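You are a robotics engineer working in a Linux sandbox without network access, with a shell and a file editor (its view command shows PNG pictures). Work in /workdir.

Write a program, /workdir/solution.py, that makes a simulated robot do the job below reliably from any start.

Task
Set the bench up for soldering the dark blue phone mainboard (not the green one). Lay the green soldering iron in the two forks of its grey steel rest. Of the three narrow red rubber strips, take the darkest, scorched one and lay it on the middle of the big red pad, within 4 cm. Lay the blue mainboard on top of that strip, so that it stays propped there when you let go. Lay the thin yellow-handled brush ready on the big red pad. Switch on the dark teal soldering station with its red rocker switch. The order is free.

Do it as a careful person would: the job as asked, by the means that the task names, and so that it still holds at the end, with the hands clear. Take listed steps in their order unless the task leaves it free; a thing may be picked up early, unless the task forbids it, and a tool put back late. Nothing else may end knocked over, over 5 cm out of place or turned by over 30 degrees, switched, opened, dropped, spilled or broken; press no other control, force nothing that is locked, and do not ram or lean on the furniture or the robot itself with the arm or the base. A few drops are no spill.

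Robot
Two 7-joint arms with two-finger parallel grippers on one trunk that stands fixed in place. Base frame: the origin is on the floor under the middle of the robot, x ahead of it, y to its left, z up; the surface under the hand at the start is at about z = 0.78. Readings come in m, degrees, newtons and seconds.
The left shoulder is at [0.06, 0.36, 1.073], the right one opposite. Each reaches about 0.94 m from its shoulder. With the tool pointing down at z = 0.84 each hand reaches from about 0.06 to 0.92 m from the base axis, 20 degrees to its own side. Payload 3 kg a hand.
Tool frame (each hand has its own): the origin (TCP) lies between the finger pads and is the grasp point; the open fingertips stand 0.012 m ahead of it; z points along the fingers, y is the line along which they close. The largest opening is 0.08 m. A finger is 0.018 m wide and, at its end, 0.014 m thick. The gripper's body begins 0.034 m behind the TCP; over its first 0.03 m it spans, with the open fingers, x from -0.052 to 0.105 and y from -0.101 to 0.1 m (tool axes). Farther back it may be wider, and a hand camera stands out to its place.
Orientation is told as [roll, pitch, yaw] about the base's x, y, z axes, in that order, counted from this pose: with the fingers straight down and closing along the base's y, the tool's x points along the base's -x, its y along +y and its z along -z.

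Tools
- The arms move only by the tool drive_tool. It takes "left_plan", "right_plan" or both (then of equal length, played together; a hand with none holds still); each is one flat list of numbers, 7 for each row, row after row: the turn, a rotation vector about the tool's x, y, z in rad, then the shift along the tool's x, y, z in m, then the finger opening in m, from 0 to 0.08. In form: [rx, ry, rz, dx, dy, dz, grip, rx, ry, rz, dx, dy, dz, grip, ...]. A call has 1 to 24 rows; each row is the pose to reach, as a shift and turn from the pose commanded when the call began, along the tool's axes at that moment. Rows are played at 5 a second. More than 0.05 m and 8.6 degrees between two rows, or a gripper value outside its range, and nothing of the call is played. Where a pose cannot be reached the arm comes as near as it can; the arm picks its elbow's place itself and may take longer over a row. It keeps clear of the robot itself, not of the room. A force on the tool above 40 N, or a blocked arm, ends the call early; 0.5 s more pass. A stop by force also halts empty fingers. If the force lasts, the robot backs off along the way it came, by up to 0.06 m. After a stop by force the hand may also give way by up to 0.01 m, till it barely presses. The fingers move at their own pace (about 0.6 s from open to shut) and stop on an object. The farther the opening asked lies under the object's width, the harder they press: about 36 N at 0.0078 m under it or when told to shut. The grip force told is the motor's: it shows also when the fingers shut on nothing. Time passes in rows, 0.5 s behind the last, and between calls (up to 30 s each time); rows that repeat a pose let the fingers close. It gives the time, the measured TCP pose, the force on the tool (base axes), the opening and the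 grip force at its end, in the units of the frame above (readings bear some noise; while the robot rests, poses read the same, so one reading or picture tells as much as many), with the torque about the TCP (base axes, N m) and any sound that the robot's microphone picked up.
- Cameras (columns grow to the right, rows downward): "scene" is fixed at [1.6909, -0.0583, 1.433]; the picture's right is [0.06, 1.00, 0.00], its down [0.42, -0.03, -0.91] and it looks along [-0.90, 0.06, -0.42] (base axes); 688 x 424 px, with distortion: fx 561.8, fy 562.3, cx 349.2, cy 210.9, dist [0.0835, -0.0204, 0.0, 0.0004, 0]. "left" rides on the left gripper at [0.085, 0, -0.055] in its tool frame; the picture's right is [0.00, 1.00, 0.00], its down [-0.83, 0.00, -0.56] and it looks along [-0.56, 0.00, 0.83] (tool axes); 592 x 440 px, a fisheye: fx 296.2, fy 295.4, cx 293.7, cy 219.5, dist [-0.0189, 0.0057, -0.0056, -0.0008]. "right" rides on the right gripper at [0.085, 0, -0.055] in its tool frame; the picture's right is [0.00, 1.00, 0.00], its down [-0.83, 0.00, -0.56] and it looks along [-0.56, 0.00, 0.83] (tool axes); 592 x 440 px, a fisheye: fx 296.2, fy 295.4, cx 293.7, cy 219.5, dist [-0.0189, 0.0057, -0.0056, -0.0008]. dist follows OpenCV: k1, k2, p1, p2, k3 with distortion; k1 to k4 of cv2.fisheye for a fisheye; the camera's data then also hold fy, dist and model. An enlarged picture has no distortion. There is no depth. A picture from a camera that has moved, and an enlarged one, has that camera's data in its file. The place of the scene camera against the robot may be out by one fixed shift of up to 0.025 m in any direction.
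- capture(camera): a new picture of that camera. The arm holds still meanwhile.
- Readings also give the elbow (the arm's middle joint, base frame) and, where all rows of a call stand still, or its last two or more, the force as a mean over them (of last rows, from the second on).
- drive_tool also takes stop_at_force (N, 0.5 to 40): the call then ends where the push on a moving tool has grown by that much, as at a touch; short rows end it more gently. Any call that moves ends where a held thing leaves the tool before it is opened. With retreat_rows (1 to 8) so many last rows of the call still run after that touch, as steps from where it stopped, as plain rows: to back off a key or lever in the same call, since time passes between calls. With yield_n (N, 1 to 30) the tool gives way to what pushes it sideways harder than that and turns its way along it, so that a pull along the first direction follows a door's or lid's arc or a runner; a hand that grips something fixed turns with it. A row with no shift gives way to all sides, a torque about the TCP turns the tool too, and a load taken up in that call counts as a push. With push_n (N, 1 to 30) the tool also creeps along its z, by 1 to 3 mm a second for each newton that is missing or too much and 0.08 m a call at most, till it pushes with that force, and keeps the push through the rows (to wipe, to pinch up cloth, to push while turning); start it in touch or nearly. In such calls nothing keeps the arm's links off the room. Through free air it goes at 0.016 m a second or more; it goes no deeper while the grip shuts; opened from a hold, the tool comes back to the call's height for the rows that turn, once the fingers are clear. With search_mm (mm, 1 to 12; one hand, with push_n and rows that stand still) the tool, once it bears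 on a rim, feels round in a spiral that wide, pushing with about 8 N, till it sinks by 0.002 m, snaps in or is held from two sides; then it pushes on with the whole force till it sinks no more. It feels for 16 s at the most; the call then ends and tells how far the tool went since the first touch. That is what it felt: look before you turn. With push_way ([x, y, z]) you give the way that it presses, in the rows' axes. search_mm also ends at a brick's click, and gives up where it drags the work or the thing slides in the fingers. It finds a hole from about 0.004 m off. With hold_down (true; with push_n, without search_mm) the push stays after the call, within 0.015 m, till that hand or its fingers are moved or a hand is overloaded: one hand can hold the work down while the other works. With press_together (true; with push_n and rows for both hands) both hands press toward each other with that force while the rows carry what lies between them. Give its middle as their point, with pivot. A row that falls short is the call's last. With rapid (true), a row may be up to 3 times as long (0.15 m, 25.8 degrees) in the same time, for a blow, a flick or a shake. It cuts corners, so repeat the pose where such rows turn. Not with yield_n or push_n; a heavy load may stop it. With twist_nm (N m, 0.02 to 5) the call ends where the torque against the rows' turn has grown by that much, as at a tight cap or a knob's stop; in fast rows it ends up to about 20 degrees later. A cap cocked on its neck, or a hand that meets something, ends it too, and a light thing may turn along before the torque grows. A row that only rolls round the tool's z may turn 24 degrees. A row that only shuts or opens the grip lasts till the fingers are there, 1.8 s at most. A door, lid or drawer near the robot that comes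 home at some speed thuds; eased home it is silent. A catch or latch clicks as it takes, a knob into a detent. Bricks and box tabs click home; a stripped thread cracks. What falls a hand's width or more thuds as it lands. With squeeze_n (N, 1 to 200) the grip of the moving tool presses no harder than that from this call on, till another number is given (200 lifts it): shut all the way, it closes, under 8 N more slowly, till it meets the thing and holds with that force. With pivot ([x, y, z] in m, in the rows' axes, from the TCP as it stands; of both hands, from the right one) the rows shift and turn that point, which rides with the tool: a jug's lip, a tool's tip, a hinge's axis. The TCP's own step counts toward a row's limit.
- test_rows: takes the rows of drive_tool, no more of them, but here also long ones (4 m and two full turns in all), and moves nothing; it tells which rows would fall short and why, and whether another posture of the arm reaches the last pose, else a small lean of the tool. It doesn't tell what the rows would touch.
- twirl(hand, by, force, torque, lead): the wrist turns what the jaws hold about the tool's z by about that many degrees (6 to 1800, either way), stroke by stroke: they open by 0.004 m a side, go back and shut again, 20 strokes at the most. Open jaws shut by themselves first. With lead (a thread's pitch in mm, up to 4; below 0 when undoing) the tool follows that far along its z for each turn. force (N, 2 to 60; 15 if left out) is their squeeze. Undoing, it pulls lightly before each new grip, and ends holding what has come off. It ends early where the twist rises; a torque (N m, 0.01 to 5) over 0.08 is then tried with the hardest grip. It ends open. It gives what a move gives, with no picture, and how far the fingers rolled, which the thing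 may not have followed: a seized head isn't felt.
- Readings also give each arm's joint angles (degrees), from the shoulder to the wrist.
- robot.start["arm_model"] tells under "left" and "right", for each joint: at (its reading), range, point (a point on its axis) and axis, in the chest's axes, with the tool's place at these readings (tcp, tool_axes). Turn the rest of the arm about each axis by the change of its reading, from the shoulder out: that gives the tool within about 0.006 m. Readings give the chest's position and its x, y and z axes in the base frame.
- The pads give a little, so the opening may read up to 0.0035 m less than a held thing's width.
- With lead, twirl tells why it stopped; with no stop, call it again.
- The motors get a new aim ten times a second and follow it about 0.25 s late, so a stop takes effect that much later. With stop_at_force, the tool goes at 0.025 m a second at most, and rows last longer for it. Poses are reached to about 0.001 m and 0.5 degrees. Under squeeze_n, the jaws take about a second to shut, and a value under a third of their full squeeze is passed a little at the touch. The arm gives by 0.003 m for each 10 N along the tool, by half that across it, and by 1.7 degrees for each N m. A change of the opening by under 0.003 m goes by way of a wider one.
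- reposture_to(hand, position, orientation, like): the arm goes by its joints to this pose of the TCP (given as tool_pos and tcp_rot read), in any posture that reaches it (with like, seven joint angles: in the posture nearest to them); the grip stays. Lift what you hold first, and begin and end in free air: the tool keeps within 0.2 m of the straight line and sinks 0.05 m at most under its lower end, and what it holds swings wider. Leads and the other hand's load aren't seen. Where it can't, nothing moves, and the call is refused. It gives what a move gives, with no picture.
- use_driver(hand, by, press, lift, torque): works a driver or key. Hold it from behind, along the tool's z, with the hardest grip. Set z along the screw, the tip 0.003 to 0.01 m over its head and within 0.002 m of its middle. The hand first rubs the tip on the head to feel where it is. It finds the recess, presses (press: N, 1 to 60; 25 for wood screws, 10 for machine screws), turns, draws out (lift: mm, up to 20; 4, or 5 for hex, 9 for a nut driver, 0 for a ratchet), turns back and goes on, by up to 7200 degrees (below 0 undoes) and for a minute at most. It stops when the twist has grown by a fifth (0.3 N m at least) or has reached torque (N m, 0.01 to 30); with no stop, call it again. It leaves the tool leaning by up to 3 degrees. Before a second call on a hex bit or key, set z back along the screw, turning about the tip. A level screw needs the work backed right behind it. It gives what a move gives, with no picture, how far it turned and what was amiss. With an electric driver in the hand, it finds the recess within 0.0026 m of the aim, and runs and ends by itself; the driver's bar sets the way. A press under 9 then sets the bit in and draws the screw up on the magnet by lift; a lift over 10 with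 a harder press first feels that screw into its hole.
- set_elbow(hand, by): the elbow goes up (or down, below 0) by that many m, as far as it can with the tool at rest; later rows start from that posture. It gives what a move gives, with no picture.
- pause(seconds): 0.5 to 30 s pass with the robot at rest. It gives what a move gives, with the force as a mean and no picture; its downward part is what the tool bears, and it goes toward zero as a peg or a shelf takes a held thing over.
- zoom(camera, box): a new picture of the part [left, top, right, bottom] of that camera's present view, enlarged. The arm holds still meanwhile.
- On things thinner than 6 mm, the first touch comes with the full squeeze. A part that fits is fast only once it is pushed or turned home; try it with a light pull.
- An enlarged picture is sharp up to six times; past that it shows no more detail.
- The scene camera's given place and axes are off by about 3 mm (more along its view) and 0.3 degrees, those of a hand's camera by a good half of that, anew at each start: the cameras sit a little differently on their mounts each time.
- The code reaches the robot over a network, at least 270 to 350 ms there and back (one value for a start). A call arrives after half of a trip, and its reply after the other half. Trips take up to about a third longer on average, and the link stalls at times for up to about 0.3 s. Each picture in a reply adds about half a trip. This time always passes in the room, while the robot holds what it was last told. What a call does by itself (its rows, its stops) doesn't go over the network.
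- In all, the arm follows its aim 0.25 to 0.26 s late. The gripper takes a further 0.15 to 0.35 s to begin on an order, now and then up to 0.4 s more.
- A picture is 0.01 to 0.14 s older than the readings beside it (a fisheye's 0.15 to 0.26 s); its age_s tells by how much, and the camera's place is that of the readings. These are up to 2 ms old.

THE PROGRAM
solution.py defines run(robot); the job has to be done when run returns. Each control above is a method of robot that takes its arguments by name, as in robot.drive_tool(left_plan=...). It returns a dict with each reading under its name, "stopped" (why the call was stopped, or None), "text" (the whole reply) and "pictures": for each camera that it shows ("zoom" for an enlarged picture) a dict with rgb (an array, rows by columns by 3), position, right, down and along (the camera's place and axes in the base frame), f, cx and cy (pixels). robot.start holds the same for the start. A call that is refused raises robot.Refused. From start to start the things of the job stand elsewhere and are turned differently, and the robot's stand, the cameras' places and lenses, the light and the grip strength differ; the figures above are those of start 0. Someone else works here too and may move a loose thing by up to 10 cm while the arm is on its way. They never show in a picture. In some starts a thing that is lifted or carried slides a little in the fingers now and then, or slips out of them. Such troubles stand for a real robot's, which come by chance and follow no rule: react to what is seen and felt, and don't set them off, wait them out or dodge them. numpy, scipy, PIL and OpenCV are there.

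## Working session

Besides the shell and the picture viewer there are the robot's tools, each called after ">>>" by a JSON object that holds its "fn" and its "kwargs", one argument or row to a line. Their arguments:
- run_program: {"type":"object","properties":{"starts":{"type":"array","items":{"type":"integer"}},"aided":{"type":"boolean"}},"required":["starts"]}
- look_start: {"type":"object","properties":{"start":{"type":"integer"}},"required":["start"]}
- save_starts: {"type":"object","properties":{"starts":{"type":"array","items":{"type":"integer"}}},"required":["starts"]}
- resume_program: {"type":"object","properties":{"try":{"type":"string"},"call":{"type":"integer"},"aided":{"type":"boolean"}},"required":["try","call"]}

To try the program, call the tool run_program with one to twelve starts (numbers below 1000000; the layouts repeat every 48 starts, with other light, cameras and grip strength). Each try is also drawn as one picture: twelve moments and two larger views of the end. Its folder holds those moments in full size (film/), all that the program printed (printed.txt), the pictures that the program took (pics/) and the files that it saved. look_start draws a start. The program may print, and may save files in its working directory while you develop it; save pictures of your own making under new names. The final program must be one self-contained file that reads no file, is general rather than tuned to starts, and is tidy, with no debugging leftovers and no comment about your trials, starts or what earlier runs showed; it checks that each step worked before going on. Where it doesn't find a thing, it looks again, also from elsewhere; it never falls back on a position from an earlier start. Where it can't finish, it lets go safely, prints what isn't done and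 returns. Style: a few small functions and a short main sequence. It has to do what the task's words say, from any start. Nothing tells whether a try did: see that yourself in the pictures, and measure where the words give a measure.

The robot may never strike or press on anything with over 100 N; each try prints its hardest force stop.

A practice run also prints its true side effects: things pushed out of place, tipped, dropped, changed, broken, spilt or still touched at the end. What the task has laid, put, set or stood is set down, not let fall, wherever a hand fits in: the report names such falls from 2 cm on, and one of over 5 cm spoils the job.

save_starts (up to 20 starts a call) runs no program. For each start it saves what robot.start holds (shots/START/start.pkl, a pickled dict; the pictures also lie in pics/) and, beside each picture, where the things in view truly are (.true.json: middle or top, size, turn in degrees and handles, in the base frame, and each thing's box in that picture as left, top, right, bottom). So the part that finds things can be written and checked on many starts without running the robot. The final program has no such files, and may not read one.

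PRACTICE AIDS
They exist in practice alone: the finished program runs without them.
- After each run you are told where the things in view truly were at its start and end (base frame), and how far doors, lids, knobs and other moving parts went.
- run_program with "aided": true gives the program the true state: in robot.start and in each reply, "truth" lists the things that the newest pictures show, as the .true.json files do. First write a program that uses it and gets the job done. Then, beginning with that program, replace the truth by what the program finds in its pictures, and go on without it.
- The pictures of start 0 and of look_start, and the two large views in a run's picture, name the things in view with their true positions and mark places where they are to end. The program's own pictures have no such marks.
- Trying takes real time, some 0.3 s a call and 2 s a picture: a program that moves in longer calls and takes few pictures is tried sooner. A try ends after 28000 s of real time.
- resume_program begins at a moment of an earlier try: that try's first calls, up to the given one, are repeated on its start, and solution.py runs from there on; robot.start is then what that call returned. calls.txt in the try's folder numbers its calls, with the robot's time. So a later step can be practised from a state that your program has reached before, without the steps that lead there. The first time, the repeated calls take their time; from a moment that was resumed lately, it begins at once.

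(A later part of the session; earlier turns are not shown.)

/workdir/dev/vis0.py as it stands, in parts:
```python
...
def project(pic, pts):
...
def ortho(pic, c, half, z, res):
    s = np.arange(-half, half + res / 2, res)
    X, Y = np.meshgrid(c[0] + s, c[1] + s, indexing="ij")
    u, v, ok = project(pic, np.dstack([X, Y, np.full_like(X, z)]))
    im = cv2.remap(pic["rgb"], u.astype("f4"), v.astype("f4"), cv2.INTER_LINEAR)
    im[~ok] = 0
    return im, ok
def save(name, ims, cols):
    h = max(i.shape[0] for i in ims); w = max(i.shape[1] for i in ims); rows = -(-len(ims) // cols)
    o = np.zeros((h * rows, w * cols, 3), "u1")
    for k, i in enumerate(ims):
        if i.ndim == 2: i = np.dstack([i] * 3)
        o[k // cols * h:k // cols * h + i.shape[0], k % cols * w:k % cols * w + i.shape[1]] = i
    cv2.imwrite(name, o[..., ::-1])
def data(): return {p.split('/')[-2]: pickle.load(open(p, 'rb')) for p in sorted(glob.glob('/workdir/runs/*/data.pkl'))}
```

View /workdir/pics/h.png

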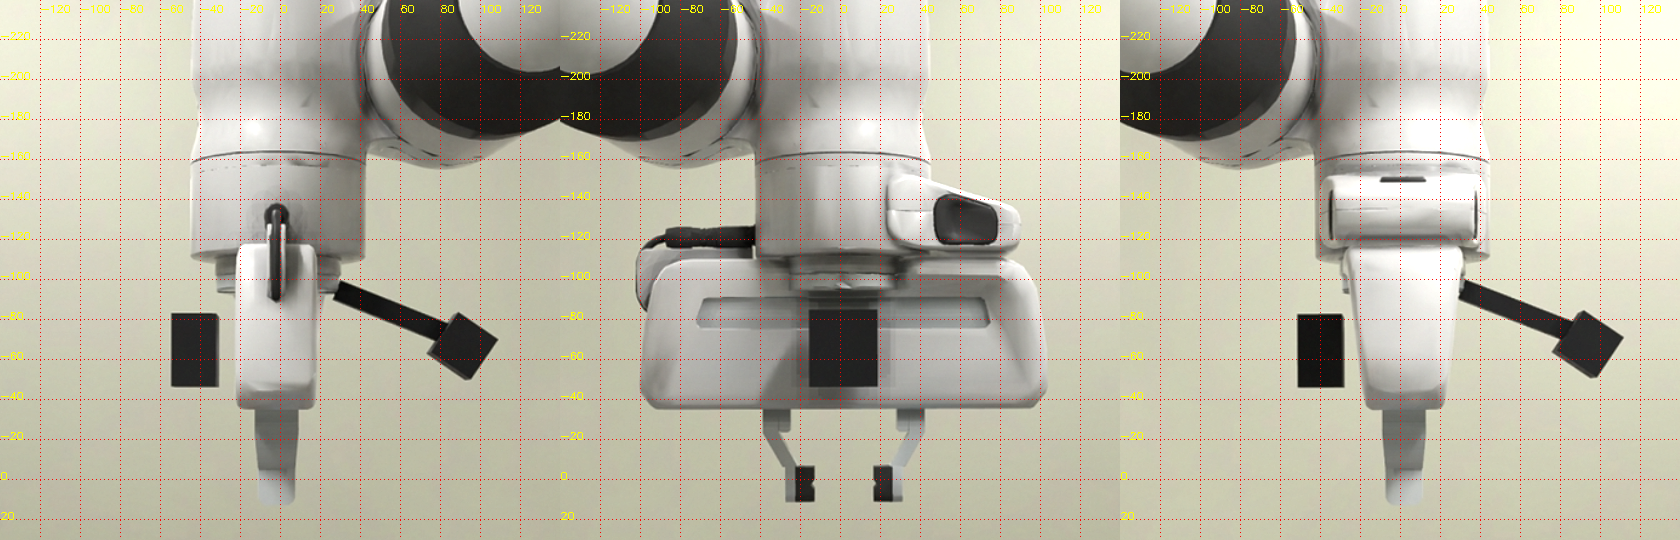

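```bash
cd /workdir/dev
cat >> vis0.py <<'E'
import json
def loadpic(p):
    d=json.load(open(p[:-4]+'.json')); d={k:(np.array(v) if isinstance(v,list) else v) for k,v in d.items()}
    d['rgb']=cv2.imread(p)[...,::-1].copy(); return d
E
python3 -c "
from vis0 import *
D=data(); ims=[]
L=[(d['pad'],d['truth']['red soldering pad']['centre']) for d in list(D.values())[:3]]+[(loadpic('../runs/007_start0/pics/117_zoom.png'),(0.372,0.02))]
for p,c in L:
    im,ok=ortho(p,(c[0]+0.01,c[1]+0.03),0.17,0.79,0.0007); im=im[90:390]
    f=cv2.GaussianBlur(im.astype('f4'),(0,0),1.2)+4
    cm=lambda v,a,b:cv2.applyColorMap(np.clip((v-a)/(b-a)*255,0,255).astype('u1'),cv2.COLORMAP_TURBO)[...,::-1]
    ims+=[im,cm(np.log(f[...,0]/f[...,2]),0.3,1.7),cm(f[...,0]-f[...,2],0,150)]
    im,ok=ortho(p,c,0.2,0.79,0.001)
    for n,(x,y) in dict(pad=(0.03,0.03),pad2=(-0.03,0.02),scorched=(0.037,0.125),long=(0.045,0.155),off=(0.005,-0.122),mat=(-0.04,0.14)).items():
        i,j=int(200+x*1000),int(200+y*1000); print(n,np.median(im[i-15:i+15,j-8:j+8].reshape(-1,3),0),end=' ')
    print()
save('../pics/a.png',ims,3)
"
```

```text
pad [147.  77.  61.] pad2 [164.  73.  54.] scorched [127.  79.  68.] long [164.  90.  78.] off [163.  93.  76.] mat [ 48. 164. 207.] 
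pad [167.  89.  74.] pad2 [189.  84.  65.] scorched [138.  87.  77.] long [177.   98.   87.5] off [184. 107.  90.] mat [ 50. 172. 225.] 
pad [171.  86.  71.] pad2 [183.  78.  59.] scorched [148.  89.  78.] long [191. 102.  91.] off [183. 102.  85.] mat [ 49. 161. 206.] 
pad [113.  63.  51.] pad2 [121.  67.  55.] scorched [0. 0. 0.] long [0. 0. 0.] off [155.  82.  66.] mat [0. 0. 0.] 
```

View /workdir/pics/a.png

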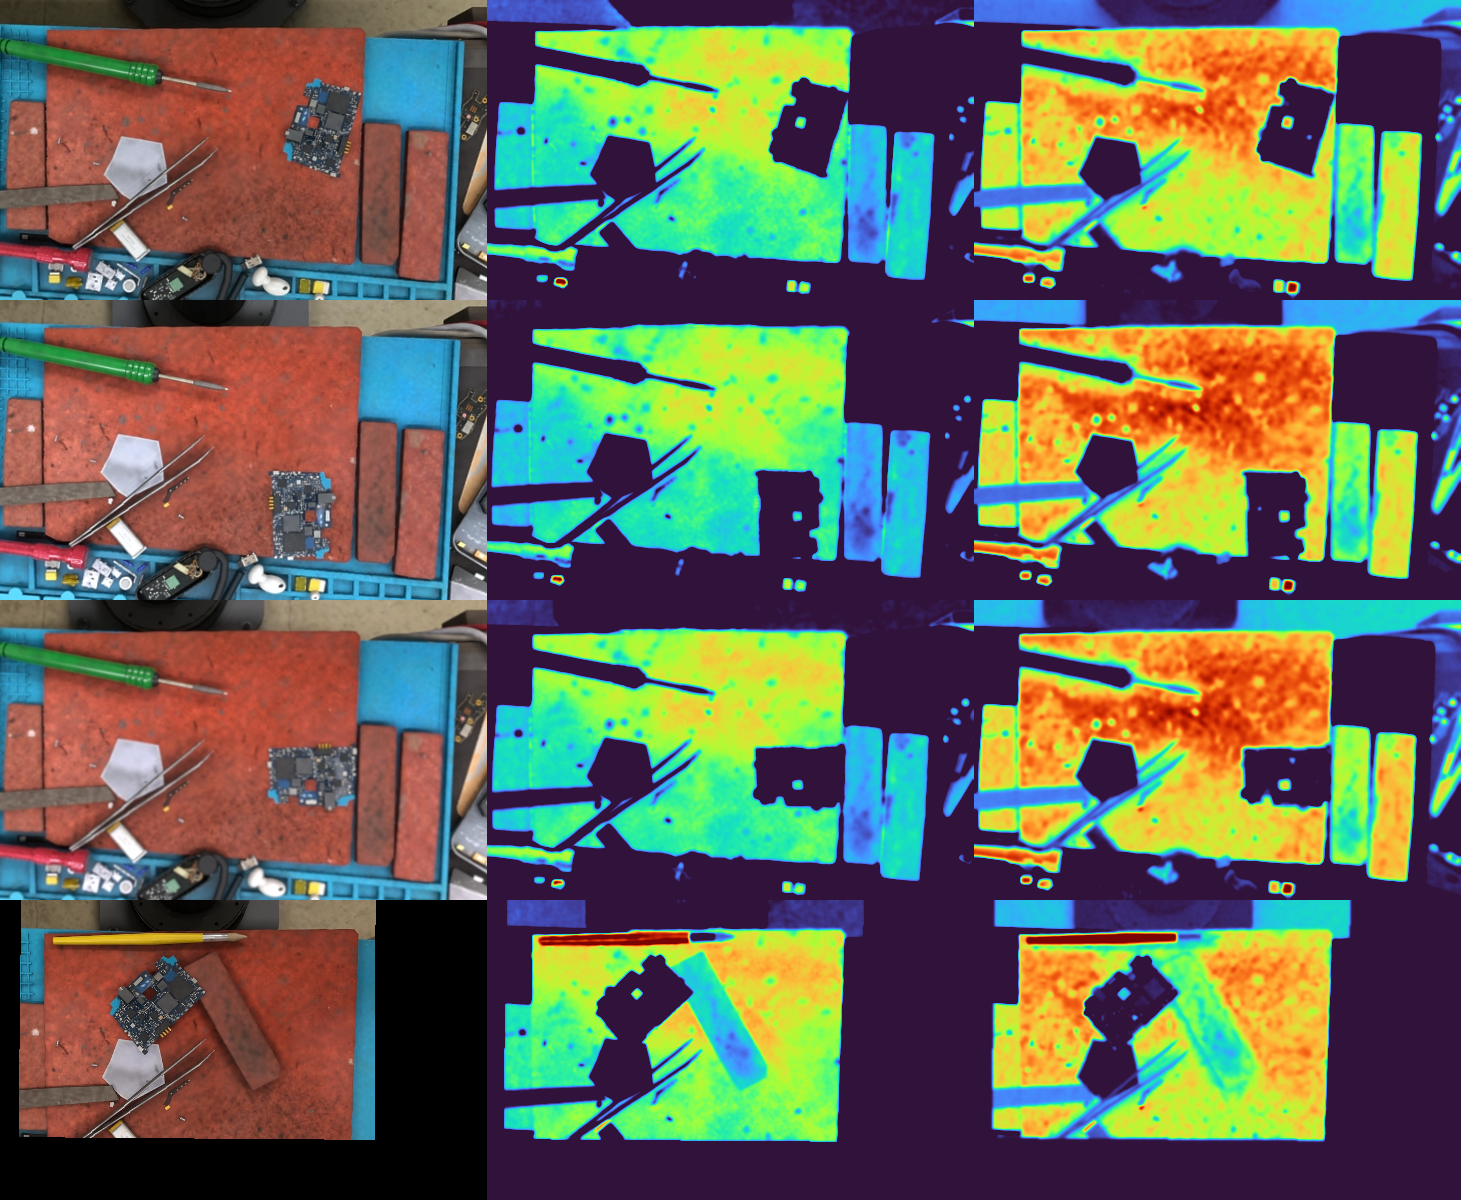

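```bash
cd /workdir/dev; cat > col.py <<'E'
from vis0 import *
import colorsys
def at(p,pts):
    u,v,ok=project(p,np.array(pts)); 
    if not ok.all(): return None
    return np.median(p['rgb'][np.round(v).astype(int),np.round(u).astype(int)],0)
def hsv(c):
    if c is None: return '     -     '
    h,s,v=colorsys.rgb_to_hsv(*c/255); return '%3d %.2f %3d'%(h*360,s,v*255)
print('body | table | brush | wood | mat || R: body | teal | rocker')
for s in range(20):
    d=pickle.load(open(f'../shots/{s}/start.pkl','rb')); d=d.get('pictures',d); T={t['name']:t for t in json.load(open(f'../shots/{s}/pics/000_left.true.json'))['things']}
    o=np.array(T['red soldering pad']['centre'])-[0.372,0.02,0.785]; L,R=d['left'],d['right']; b=T['yellow flux brush']; e=np.array([np.cos(np.radians(b['yaw'])),np.sin(np.radians(b['yaw'])),0])
    g=lambda x,y,z,r=0.01:[o+[x+i,y+j,z] for i in(-r,0,r) for j in(-r,0,r)]
    print(s,hsv(np.median(L['rgb'][405:425,200:400].reshape(-1,3),0)),hsv(at(L,g(0.66,0.08,0.78,0.02))),hsv(at(L,[b['centre']+e*k for k in np.arange(-0.02,0.02,0.004)])),hsv(at(L,g(0.72,0.485,0.86,0.0))),hsv(at(L,g(0.498,0.02,0.784,0.005))),'|',hsv(np.median(R['rgb'][405:425,200:400].reshape(-1,3),0)),hsv(at(R,g(0.59,-0.145,0.828,0.005))),hsv(at(R,g(0.606,-0.168,0.833,0.004))),sep=' | ')
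p=loadpic(sorted(glob.glob('../runs/003_start0/pics/*zoom.png'))[1])
a=np.radians(22); e=np.array([np.cos(a),np.sin(a),0]); n=np.array([-e[1],e[0],0]); s=np.arange(-0.04,0.04,0.0002)
u,v,ok=project(p,np.array([0.351,0.098,0.789])+s[:,None,None]*e+s[None,:,None]*n); im=cv2.remap(p['rgb'],u.astype('f4'),v.astype('f4'),1)
f=im.astype('f4'); m=cv2.morphologyEx((f[...,0]<1.5*f[...,2]).astype('u1'),cv2.MORPH_OPEN,np.ones((5,5)))
k,lab=cv2.connectedComponents(m); m=(lab==lab[150,230]).astype('u1'); c=max(cv2.findContours(m,0,1)[0],key=len); q=cv2.approxPolyDP(c,6,True)[:,0]
print([(round((y*0.2-40),1),round((x*0.2-40),1)) for x,y in q.tolist()]); cv2.polylines(im,[q],True,(255,255,0))
d=list(data().values())[0]; c=d['truth']['iron rest']['top']; print(d['rest']['position'])
ims=[im]+[ortho(d['rest'],c,0.08,z,0.0004)[0] for z in(0.785,0.804,0.82)]
for i in ims[1:]:
    i[200,::3]=(255,0,0)
    for k in (100,200,300): i[::3,k]=(255,0,0)
save('../pics/a.png',ims,4)
E
python3 col.py
```

```text
body | table | brush | wood | mat || R: body | teal | rocker
0 |  45 0.16 154 | 258 0.20  95 |  46 0.75 183 |  26 0.49  65 | 195 0.70 156 | | |  55 0.12 116 | 180 0.12  74 | 359 0.61 147
1 |  63 0.11 136 | 270 0.07  60 |      -      |  32 0.45  53 | 196 0.70 143 | | |  60 0.13 131 | 180 0.11  80 | 359 0.60 162
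2 |  70 0.10 123 | 300 0.01 110 |  48 0.63 157 |  30 0.45  53 | 196 0.72 144 | | |  94 0.09 141 | 193 0.21  85 | 357 0.71 157
3 |  48 0.12 130 | 312 0.09  53 |      -      |  28 0.47  53 | 199 0.69 118 | | |  50 0.15 129 | 187 0.10  83 | 359 0.57 150
4 |  36 0.08 127 | 292 0.12  69 |  47 0.73 220 |  28 0.51  63 | 195 0.64 147 | | |  51 0.16 129 | 172 0.10  77 | 358 0.73 155
5 |  46 0.14 132 |  30 0.10  58 |      -      |  27 0.48  58 | 196 0.60 154 | | |  53 0.14 132 | 180 0.11  85 | 358 0.63 169
6 |  70 0.11 161 | 247 0.19  89 |  50 0.68 205 |  29 0.45  67 | 196 0.72 172 | | |  64 0.11 126 | 190 0.14  86 | 358 0.65 160
7 |  56 0.12 149 | 264 0.17  88 |  47 0.68 216 |  30 0.47  64 | 195 0.70 164 | | |  72 0.11 132 | 184 0.16  79 | 358 0.64 158
8 |  47 0.18 156 |  24 0.15  82 |  45 0.72 184 |  27 0.50  66 | 195 0.65 161 | | |  60 0.13 129 | 174 0.12  80 |   1 0.55 175
9 |  60 0.12 139 |  23 0.07  68 |  48 0.68 179 |  33 0.48  56 | 194 0.73 158 | | |  57 0.14 164 | 174 0.10 105 | 359 0.56 194
10 |  49 0.12 137 | 347 0.08  59 |  47 0.70 196 |      -      | 198 0.62 165 | | |  53 0.15 123 | 172 0.10  81 |   0 0.51 169
11 |  76 0.07 154 | 244 0.25 101 |  48 0.57 168 |  34 0.44  68 | 197 0.70 181 | | |  55 0.09 138 | 204 0.18  92 | 357 0.53 179
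12 |  60 0.11 139 | 330 0.01 136 |  48 0.70 141 |  31 0.48  60 | 196 0.73 161 | | | 114 0.07 134 | 199 0.23  97 | 355 0.50 171
13 |  37 0.12 134 |  10 0.10  58 |  44 0.65 150 |  31 0.51  57 | 195 0.63 148 | | |  49 0.13 126 | 191 0.12  85 | 358 0.57 176
14 |  37 0.07 114 | 347 0.09  57 |  47 0.66 186 |  27 0.49  57 | 196 0.60 150 | | |  46 0.11 116 | 171 0.09  77 | 358 0.64 142
15 |  60 0.12 145 |   9 0.08  76 |  48 0.73 208 |  30 0.48  58 | 195 0.71 153 | | |  50 0.14 136 | 174 0.11  89 | 359 0.64 177
16 |  38 0.15 137 |  19 0.14  66 |      -      |  29 0.52  67 | 193 0.64 154 | | |  42 0.22 141 | 156 0.06  80 |   2 0.63 175
17 |  60 0.12 146 |  15 0.03 143 |  47 0.77 146 |  29 0.48  63 | 194 0.69 156 | | |  53 0.14 133 | 180 0.11  82 | 359 0.58 178
18 |  68 0.10 134 | 300 0.02 102 |  49 0.75 207 |  30 0.46  56 | 197 0.74 150 | | |  85 0.10 140 | 190 0.20  90 | 358 0.51 183
19 |  50 0.15 128 |   0 0.11  57 |  47 0.72 174 |      -      | 194 0.62 142 | | |  60 0.12 154 | 189 0.13  99 | 358 0.38 211
[(-27.6, 21.2), (-28.8, 8.8), (-27.2, 8.2), (-26.8, -6.8), (-28.6, -12.6), (-25.2, -13.2), (-23.6, -17.0), (-15.2, -17.2), (-14.4, -12.2), (-8.8, -12.4), (-6.8, -19.4), (7.6, -18.2), (10.4, -21.4), (14.6, -22.4), (17.2, -19.6), (25.8, -20.0), (27.0, -16.4), (31.2, -15.2), (32.8, 23.0), (30.2, 23.0), (29.4, 20.8)]
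[ 0.407  -0.2085  1.0326]
```

View /workdir/pics/a.png

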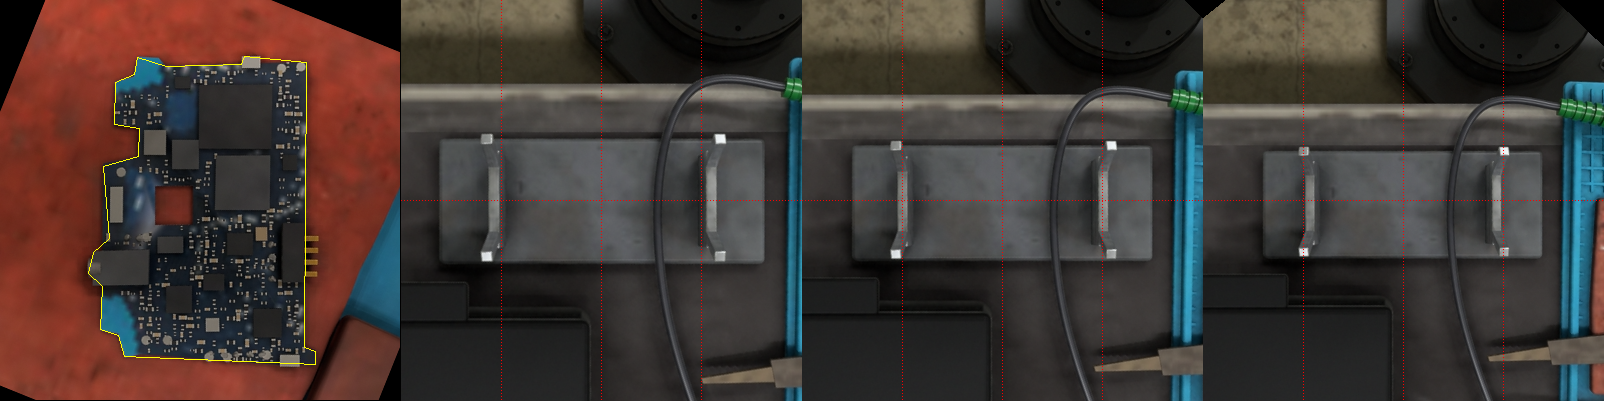

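```bash
cd /workdir && ls -la . dev runs shots | head -120
```

```text
.:
total 40
drwxr-xr-x  7 agent agent 4096 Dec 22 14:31 .
drwxr-xr-x 22 root  root  4096 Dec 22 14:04 ..
drwxr-xr-x  2 agent agent 4096 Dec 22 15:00 dev
drwxr-xr-x  2 agent agent 4096 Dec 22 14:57 pics
drwxr-xr-x 13 agent agent 4096 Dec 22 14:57 runs
drwxr-xr-x 22 agent agent 4096 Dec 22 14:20 shots
-rw-r--r--  1 agent agent 2788 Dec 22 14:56 solution.py
drwxr-xr-x  3 agent agent 4096 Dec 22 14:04 start0
-rw-r--r--  1 agent agent  944 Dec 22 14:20 stats.py

dev:
total 28
drwxr-xr-x 2 agent agent 4096 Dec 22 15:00 .
drwxr-xr-x 7 agent agent 4096 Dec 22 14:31 ..
-rw-r--r-- 1 agent agent 2405 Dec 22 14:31 base.py
-rw-r--r-- 1 agent agent 2225 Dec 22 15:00 col.py
-rw-r--r-- 1 agent agent  432 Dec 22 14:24 mont.py
-rw-r--r-- 1 agent agent 1691 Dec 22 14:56 st0.py
-rw-r--r-- 1 agent agent 1659 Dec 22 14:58 vis0.py

runs:
total 52
drwxr-xr-x 13 agent agent 4096 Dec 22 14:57 .
drwxr-xr-x  7 agent agent 4096 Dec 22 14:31 ..
drwxr-xr-x  4 agent agent 4096 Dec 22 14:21 002_start0
drwxr-xr-x  4 agent agent 4096 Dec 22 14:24 003_start0
drwxr-xr-x  4 agent agent 4096 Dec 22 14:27 004_start0
drwxr-xr-x  4 agent agent 4096 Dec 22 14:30 005_start0
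drwxr-xr-x  4 agent agent 4096 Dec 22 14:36 006_start0
drwxr-xr-x  4 agent agent 4096 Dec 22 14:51 007_start0
drwxr-xr-x  4 agent agent 4096 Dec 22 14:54 008_start1
drwxr-xr-x  4 agent agent 4096 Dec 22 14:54 008_start11
drwxr-xr-x  4 agent agent 4096 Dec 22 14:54 008_start3
drwxr-xr-x  4 agent agent 4096 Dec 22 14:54 008_start4
drwxr-xr-x  4 agent agent 4096 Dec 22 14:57 009_start0

shots:
total 88
drwxr-xr-x 22 agent agent 4096 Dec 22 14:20 .
drwxr-xr-x  7 agent agent 4096 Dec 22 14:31 ..
drwxr-xr-x  3 agent agent 4096 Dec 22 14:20 0
drwxr-xr-x  3 agent agent 4096 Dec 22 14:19 1
drwxr-xr-x  3 agent agent 4096 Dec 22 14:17 10
drwxr-xr-x  3 agent agent 4096 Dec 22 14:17 11
drwxr-xr-x  3 agent agent 4096 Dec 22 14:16 12
drwxr-xr-x  3 agent agent 4096 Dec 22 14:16 13
drwxr-xr-x  3 agent agent 4096 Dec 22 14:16 14
drwxr-xr-x  3 agent agent 4096 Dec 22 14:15 15
drwxr-xr-x  3 agent agent 4096 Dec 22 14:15 16
drwxr-xr-x  3 agent agent 4096 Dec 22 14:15 17
drwxr-xr-x  3 agent agent 4096 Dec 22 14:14 18
drwxr-xr-x  3 agent agent 4096 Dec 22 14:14 19
drwxr-xr-x  3 agent agent 4096 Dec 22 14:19 2
drwxr-xr-x  3 agent agent 4096 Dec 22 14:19 3
drwxr-xr-x  3 agent agent 4096 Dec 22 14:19 4
drwxr-xr-x  3 agent agent 4096 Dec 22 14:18 5
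drwxr-xr-x  3 agent agent 4096 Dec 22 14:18 6
drwxr-xr-x  3 agent agent 4096 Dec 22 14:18 7
drwxr-xr-x  3 agent agent 4096 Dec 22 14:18 8
drwxr-xr-x  3 agent agent 4096 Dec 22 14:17 9
```

```bash
cd /workdir && cat dev/base.py dev/vis0.py dev/st0.py dev/mont.py solution.py
```

```text
import numpy as np, cv2, pickle
from scipy.spatial.transform import Rotation as Rot
DOWN = np.diag([-1.0, 1.0, -1.0])
CAM=np.array([0.085,0,-0.055]); AL=np.array([-0.56,0,0.83])
def rot(roll=0, pitch=0, yaw=0):
    return Rot.from_euler("xyz", [roll, pitch, yaw], degrees=True).as_matrix() @ DOWN
def unit(a): return np.array([np.cos(np.radians(a)),np.sin(np.radians(a)),0])
class Arm:
    def __init__(s, robot, side):
        s.robot, s.side = robot, side
        s.sync(robot.start); s.grip = min(0.08, robot.start[side+"_width"])
    def sync(s, r):
        s.last=r
        s.p = np.array(r[s.side+"_tool_pos"], float); s.R = rot(*r[s.side+"_tcp_rot"]); s.w=r[s.side+"_width"]
    def rows(s,rows,**kw):
        r = s.robot.drive_tool(**{s.side+"_plan": [float(v) for row in rows for v in row]}, **kw)
        s.sync(r)
        s.short=[v for k,v in r.items() if 'out of reach' in k]
        print(f"{r['time']:6.1f}",*[r.get(s.side+'_'+k) for k in('tool_pos','tcp_rot','force','width','grip_force')],r['stopped'] and r['stopped'][:90] or '',s.short or '',[(k,v) for k,v in r.items() if 'sound' in k or 'heard' in k] or '')
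        return r
    def go(s, p=None, R=None, grip=None, step=0.04, hold=0, **kw):
        p = s.p if p is None else np.array(p, float); R = s.R if R is None else R
        if grip is not None: s.grip = grip
        while True:
            d = s.R.T @ (p - s.p); w = Rot.from_matrix(s.R.T @ R).as_rotvec()
            n = max(1, int(np.ceil(max(np.linalg.norm(d)/step, np.degrees(np.linalg.norm(w))/8))))
            m = min(n, 24-hold)
            rows = [[*(w*k/n), *(d*k/n), s.grip] for k in range(1, m+1)]
            rows += [rows[-1]]*hold
            r=s.rows(rows,**kw)
            if r["stopped"] or s.short or m==n: return r
    def exact(s,p,R=None,**kw):
        R = s.R if R is None else R
        s.go(p,R,hold=1,**kw)
        if np.linalg.norm(s.p-p)>0.0007: s.go(p,R,hold=1)
    def jaws(s,g,n=5,**kw):
        s.grip=g; return s.rows([[0,0,0,0,0,0,g]]*n,**kw)
    def up(s,h,**kw): return s.go(s.p+[0,0,h],**kw)
    def touch(s,z,f=3,step=0.003): return s.go([*s.p[:2],z],step=step,stop_at_force=f)
def truth(robot,side='left',show=()):
    r=robot.capture(camera=side); T={t['name']:t for t in r['truth']}
    for n in show:
        t=T.get(n); print('   ',n,t and (t.get('centre'),t.get('yaw'),t.get('tilt'),t.get('foot_top_z'),t.get('now')))
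    return T
import numpy as np, cv2, pickle, glob
def project(pic, pts):
    rel = np.asarray(pts, float) - pic["position"]
    depth = np.maximum(rel @ pic["along"], 1e-6)
    a, b = rel @ pic["right"] / depth, rel @ pic["down"] / depth
    clear = b < 0.23
    if pic.get("model") == "fisheye":
        r = np.maximum(np.hypot(a, b), 1e-9); t = np.arctan(r)
        s = t * np.polyval([*pic["dist"][::-1], 1], t * t) / r
        a, b = a * s, b * s; clear &= t < 0.98
    u, v = pic["f"] * a + pic["cx"], pic.get("fy", pic["f"]) * b + pic["cy"]
    h, w = pic["rgb"].shape[:2]
    return u, v, clear & (u >= 0) & (u <= w - 1) & (v >= 0) & (v <= h - 1)
def ortho(pic, c, half, z, res):
    s = np.arange(-half, half + res / 2, res)
    X, Y = np.meshgrid(c[0] + s, c[1] + s, indexing="ij")
    u, v, ok = project(pic, np.dstack([X, Y, np.full_like(X, z)]))
    im = cv2.remap(pic["rgb"], u.astype("f4"), v.astype("f4"), cv2.INTER_LINEAR)
    im[~ok] = 0
    return im, ok
def save(name, ims, cols):
    h = max(i.shape[0] for i in ims); w = max(i.shape[1] for i in ims); rows = -(-len(ims) // cols)
    o = np.zeros((h * rows, w * cols, 3), "u1")
    for k, i in enumerate(ims):
        if i.ndim == 2: i = np.dstack([i] * 3)
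        o[k // cols * h:k // cols * h + i.shape[0], k % cols * w:k % cols * w + i.shape[1]] = i
    cv2.imwrite(name, o[..., ::-1])
def data(): return {p.split('/')[-2]: pickle.load(open(p, 'rb')) for p in sorted(glob.glob('/workdir/runs/*/data.pkl'))}
import json
def loadpic(p):
    d=json.load(open(p[:-4]+'.json')); d={k:(np.array(v) if isinstance(v,list) else v) for k,v in d.items()}
    d['rgb']=cv2.imread(p)[...,::-1].copy(); return d
from vis0 import *
import time
def stereo(a,b,c,half,res=0.001,z0=0.78):
    base=(b['position']-a['position'])[:2]; B=np.linalg.norm(base); e=base/B; n=np.array([e[1],-e[0]])
    H=a['position'][2]-z0
    lo=-int(B/res); num=int(np.ceil((B*0.22/(H-0.22)/res-lo)/16))*16
    s=np.arange(-half,half,res); t=np.arange(-half-(num+lo)*res,half-lo*res,res)
    P=np.array([*c[:2],z0])+s[:,None,None]*[*n,0]+t[None,:,None]*[*e,0]
    ims=[];oks=[]
    for p in (a,b):
        u,v,ok=project(p,P); im=cv2.remap(p['rgb'],u.astype('f4'),v.astype('f4'),cv2.INTER_LINEAR); ims.append(im); oks.append(ok)
    m=cv2.StereoSGBM_create(lo,num,5,P1=8*3*25,P2=48*3*25,disp12MaxDiff=1,uniquenessRatio=15,speckleWindowSize=120,speckleRange=1,mode=cv2.STEREO_SGBM_MODE_HH)
    d=m.compute(*ims)/16
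    ok=oks[0]&(d>=lo)
    k=d*res/(B+d*res+1e-9); 
    pts=P+(a['position']-P)*k[...,None]
    return ims[0],pts,ok
D=data(); ims=[]
for k,d in D.items():
    T=d['truth']; t0=time.time(); c=np.array(T['yellow flux brush']['centre'])
    im,pts,ok=stereo(d['brush0'],d['brush1'],c,0.2); print(time.time()-t0)
    h=pts[...,2]-0.78
    col=cv2.applyColorMap(np.clip(np.sqrt(np.clip(h,0,1)/0.2)*255,0,255).astype('u1'),cv2.COLORMAP_TURBO)[...,::-1].copy(); col[~ok]=255; col[ok&(h<-0.005)]=0
    top=np.zeros((400,400)); q=pts[ok&(h>0)]; ij=((q[:,:2]-c[:2])/0.001+200).astype(int); g=((ij>=0)&(ij<400)).all(1); np.maximum.at(top,tuple(ij[g].T),q[g,2]-0.78)
    ims+=[im[:,-480:-40],col[:,-480:-40],cv2.applyColorMap(np.clip(np.sqrt(top/0.2)*255,0,255).astype('u1'),cv2.COLORMAP_TURBO)[...,::-1]]
    if '11' in k:
        w=pts[ok&(h>0.1)]; print(np.percentile(w,[1,5,50,95,99],axis=0))
save('../pics/a.png',ims,3)
import sys
from PIL import Image
out,cols,size=sys.argv[1],int(sys.argv[2]),int(sys.argv[3])
ims=[Image.open(p).convert('RGB') for p in sys.argv[4:]]
ims=[i.resize((size,int(i.size[1]*size/i.size[0])),Image.LANCZOS) if i.size[0]!=size else i for i in ims]
H=max(i.size[1] for i in ims); rows=(len(ims)+cols-1)//cols
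o=Image.new('RGB',(size*cols,H*rows))
for k,i in enumerate(ims): o.paste(i,((k%cols)*size,(k//cols)*H))
o.save(out)
import numpy as np, cv2, pickle
from scipy.spatial.transform import Rotation as Rot
DOWN = np.diag([-1.0, 1.0, -1.0])
CAM=np.array([0.085,0,-0.055]); AL=np.array([-0.56,0,0.83])
def rot(roll=0, pitch=0, yaw=0):
    return Rot.from_euler("xyz", [roll, pitch, yaw], degrees=True).as_matrix() @ DOWN
def unit(a): return np.array([np.cos(np.radians(a)),np.sin(np.radians(a)),0])
class Arm:
    def __init__(s, robot, side):
        s.robot, s.side = robot, side
        s.sync(robot.start); s.grip = min(0.08, robot.start[side+"_width"])
    def sync(s, r):
        s.last=r
        s.p = np.array(r[s.side+"_tool_pos"], float); s.R = rot(*r[s.side+"_tcp_rot"]); s.w=r[s.side+"_width"]
    def rows(s,rows,**kw):
        r = s.robot.drive_tool(**{s.side+"_plan": [float(v) for row in rows for v in row]}, **kw)
        s.sync(r)
        s.short=[v for k,v in r.items() if 'out of reach' in k]
        print(f"{r['time']:6.1f}",*[r.get(s.side+'_'+k) for k in('tool_pos','tcp_rot','force','width','grip_force')],r['stopped'] and r['stopped'][:90] or '',s.short or '',[(k,v) for k,v in r.items() if 'sound' in k or 'heard' in k] or '')
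        return r
    def go(s, p=None, R=None, grip=None, step=0.04, hold=0, **kw):
        p = s.p if p is None else np.array(p, float); R = s.R if R is None else R
        if grip is not None: s.grip = grip
        while True:
            d = s.R.T @ (p - s.p); w = Rot.from_matrix(s.R.T @ R).as_rotvec()
            n = max(1, int(np.ceil(max(np.linalg.norm(d)/step, np.degrees(np.linalg.norm(w))/8))))
            m = min(n, 24-hold)
            rows = [[*(w*k/n), *(d*k/n), s.grip] for k in range(1, m+1)]
            rows += [rows[-1]]*hold
            r=s.rows(rows,**kw)
            if r["stopped"] or s.short or m==n: return r
    def exact(s,p,R=None,**kw):
        R = s.R if R is None else R
        s.go(p,R,hold=1,**kw)
        if np.linalg.norm(s.p-p)>0.0007: s.go(p,R,hold=1)
    def jaws(s,g,n=5,**kw):
        s.grip=g; return s.rows([[0,0,0,0,0,0,g]]*n,**kw)
    def up(s,h,**kw): return s.go(s.p+[0,0,h],**kw)
    def touch(s,z,f=3,step=0.003): return s.go([*s.p[:2],z],step=step,stop_at_force=f)
def truth(robot,side='left',show=()):
    r=robot.capture(camera=side); T={t['name']:t for t in r['truth']}
    for n in show:
        t=T.get(n); print('   ',n,t and (t.get('centre'),t.get('yaw'),t.get('tilt'),t.get('foot_top_z'),t.get('now')))
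    return T
def run(robot):
    L, Rr = Arm(robot,'left'), Arm(robot,'right'); out={}
    Rr.go([0.55,-0.32,1.13], rot(0,-56,90),hold=2)
    for yaw in (0,-90,-180):
        L.exact([0.55,0.3,1.05], rot(0,0,yaw), grip=0.03); L.go(hold=2)
        r=robot.zoom(camera='right', box=[294-70,250-70,294+70,250+70]); out[yaw]=(r['pictures']['zoom'],L.p,L.R)
    pickle.dump(out,open('hand.pkl','wb'))
```

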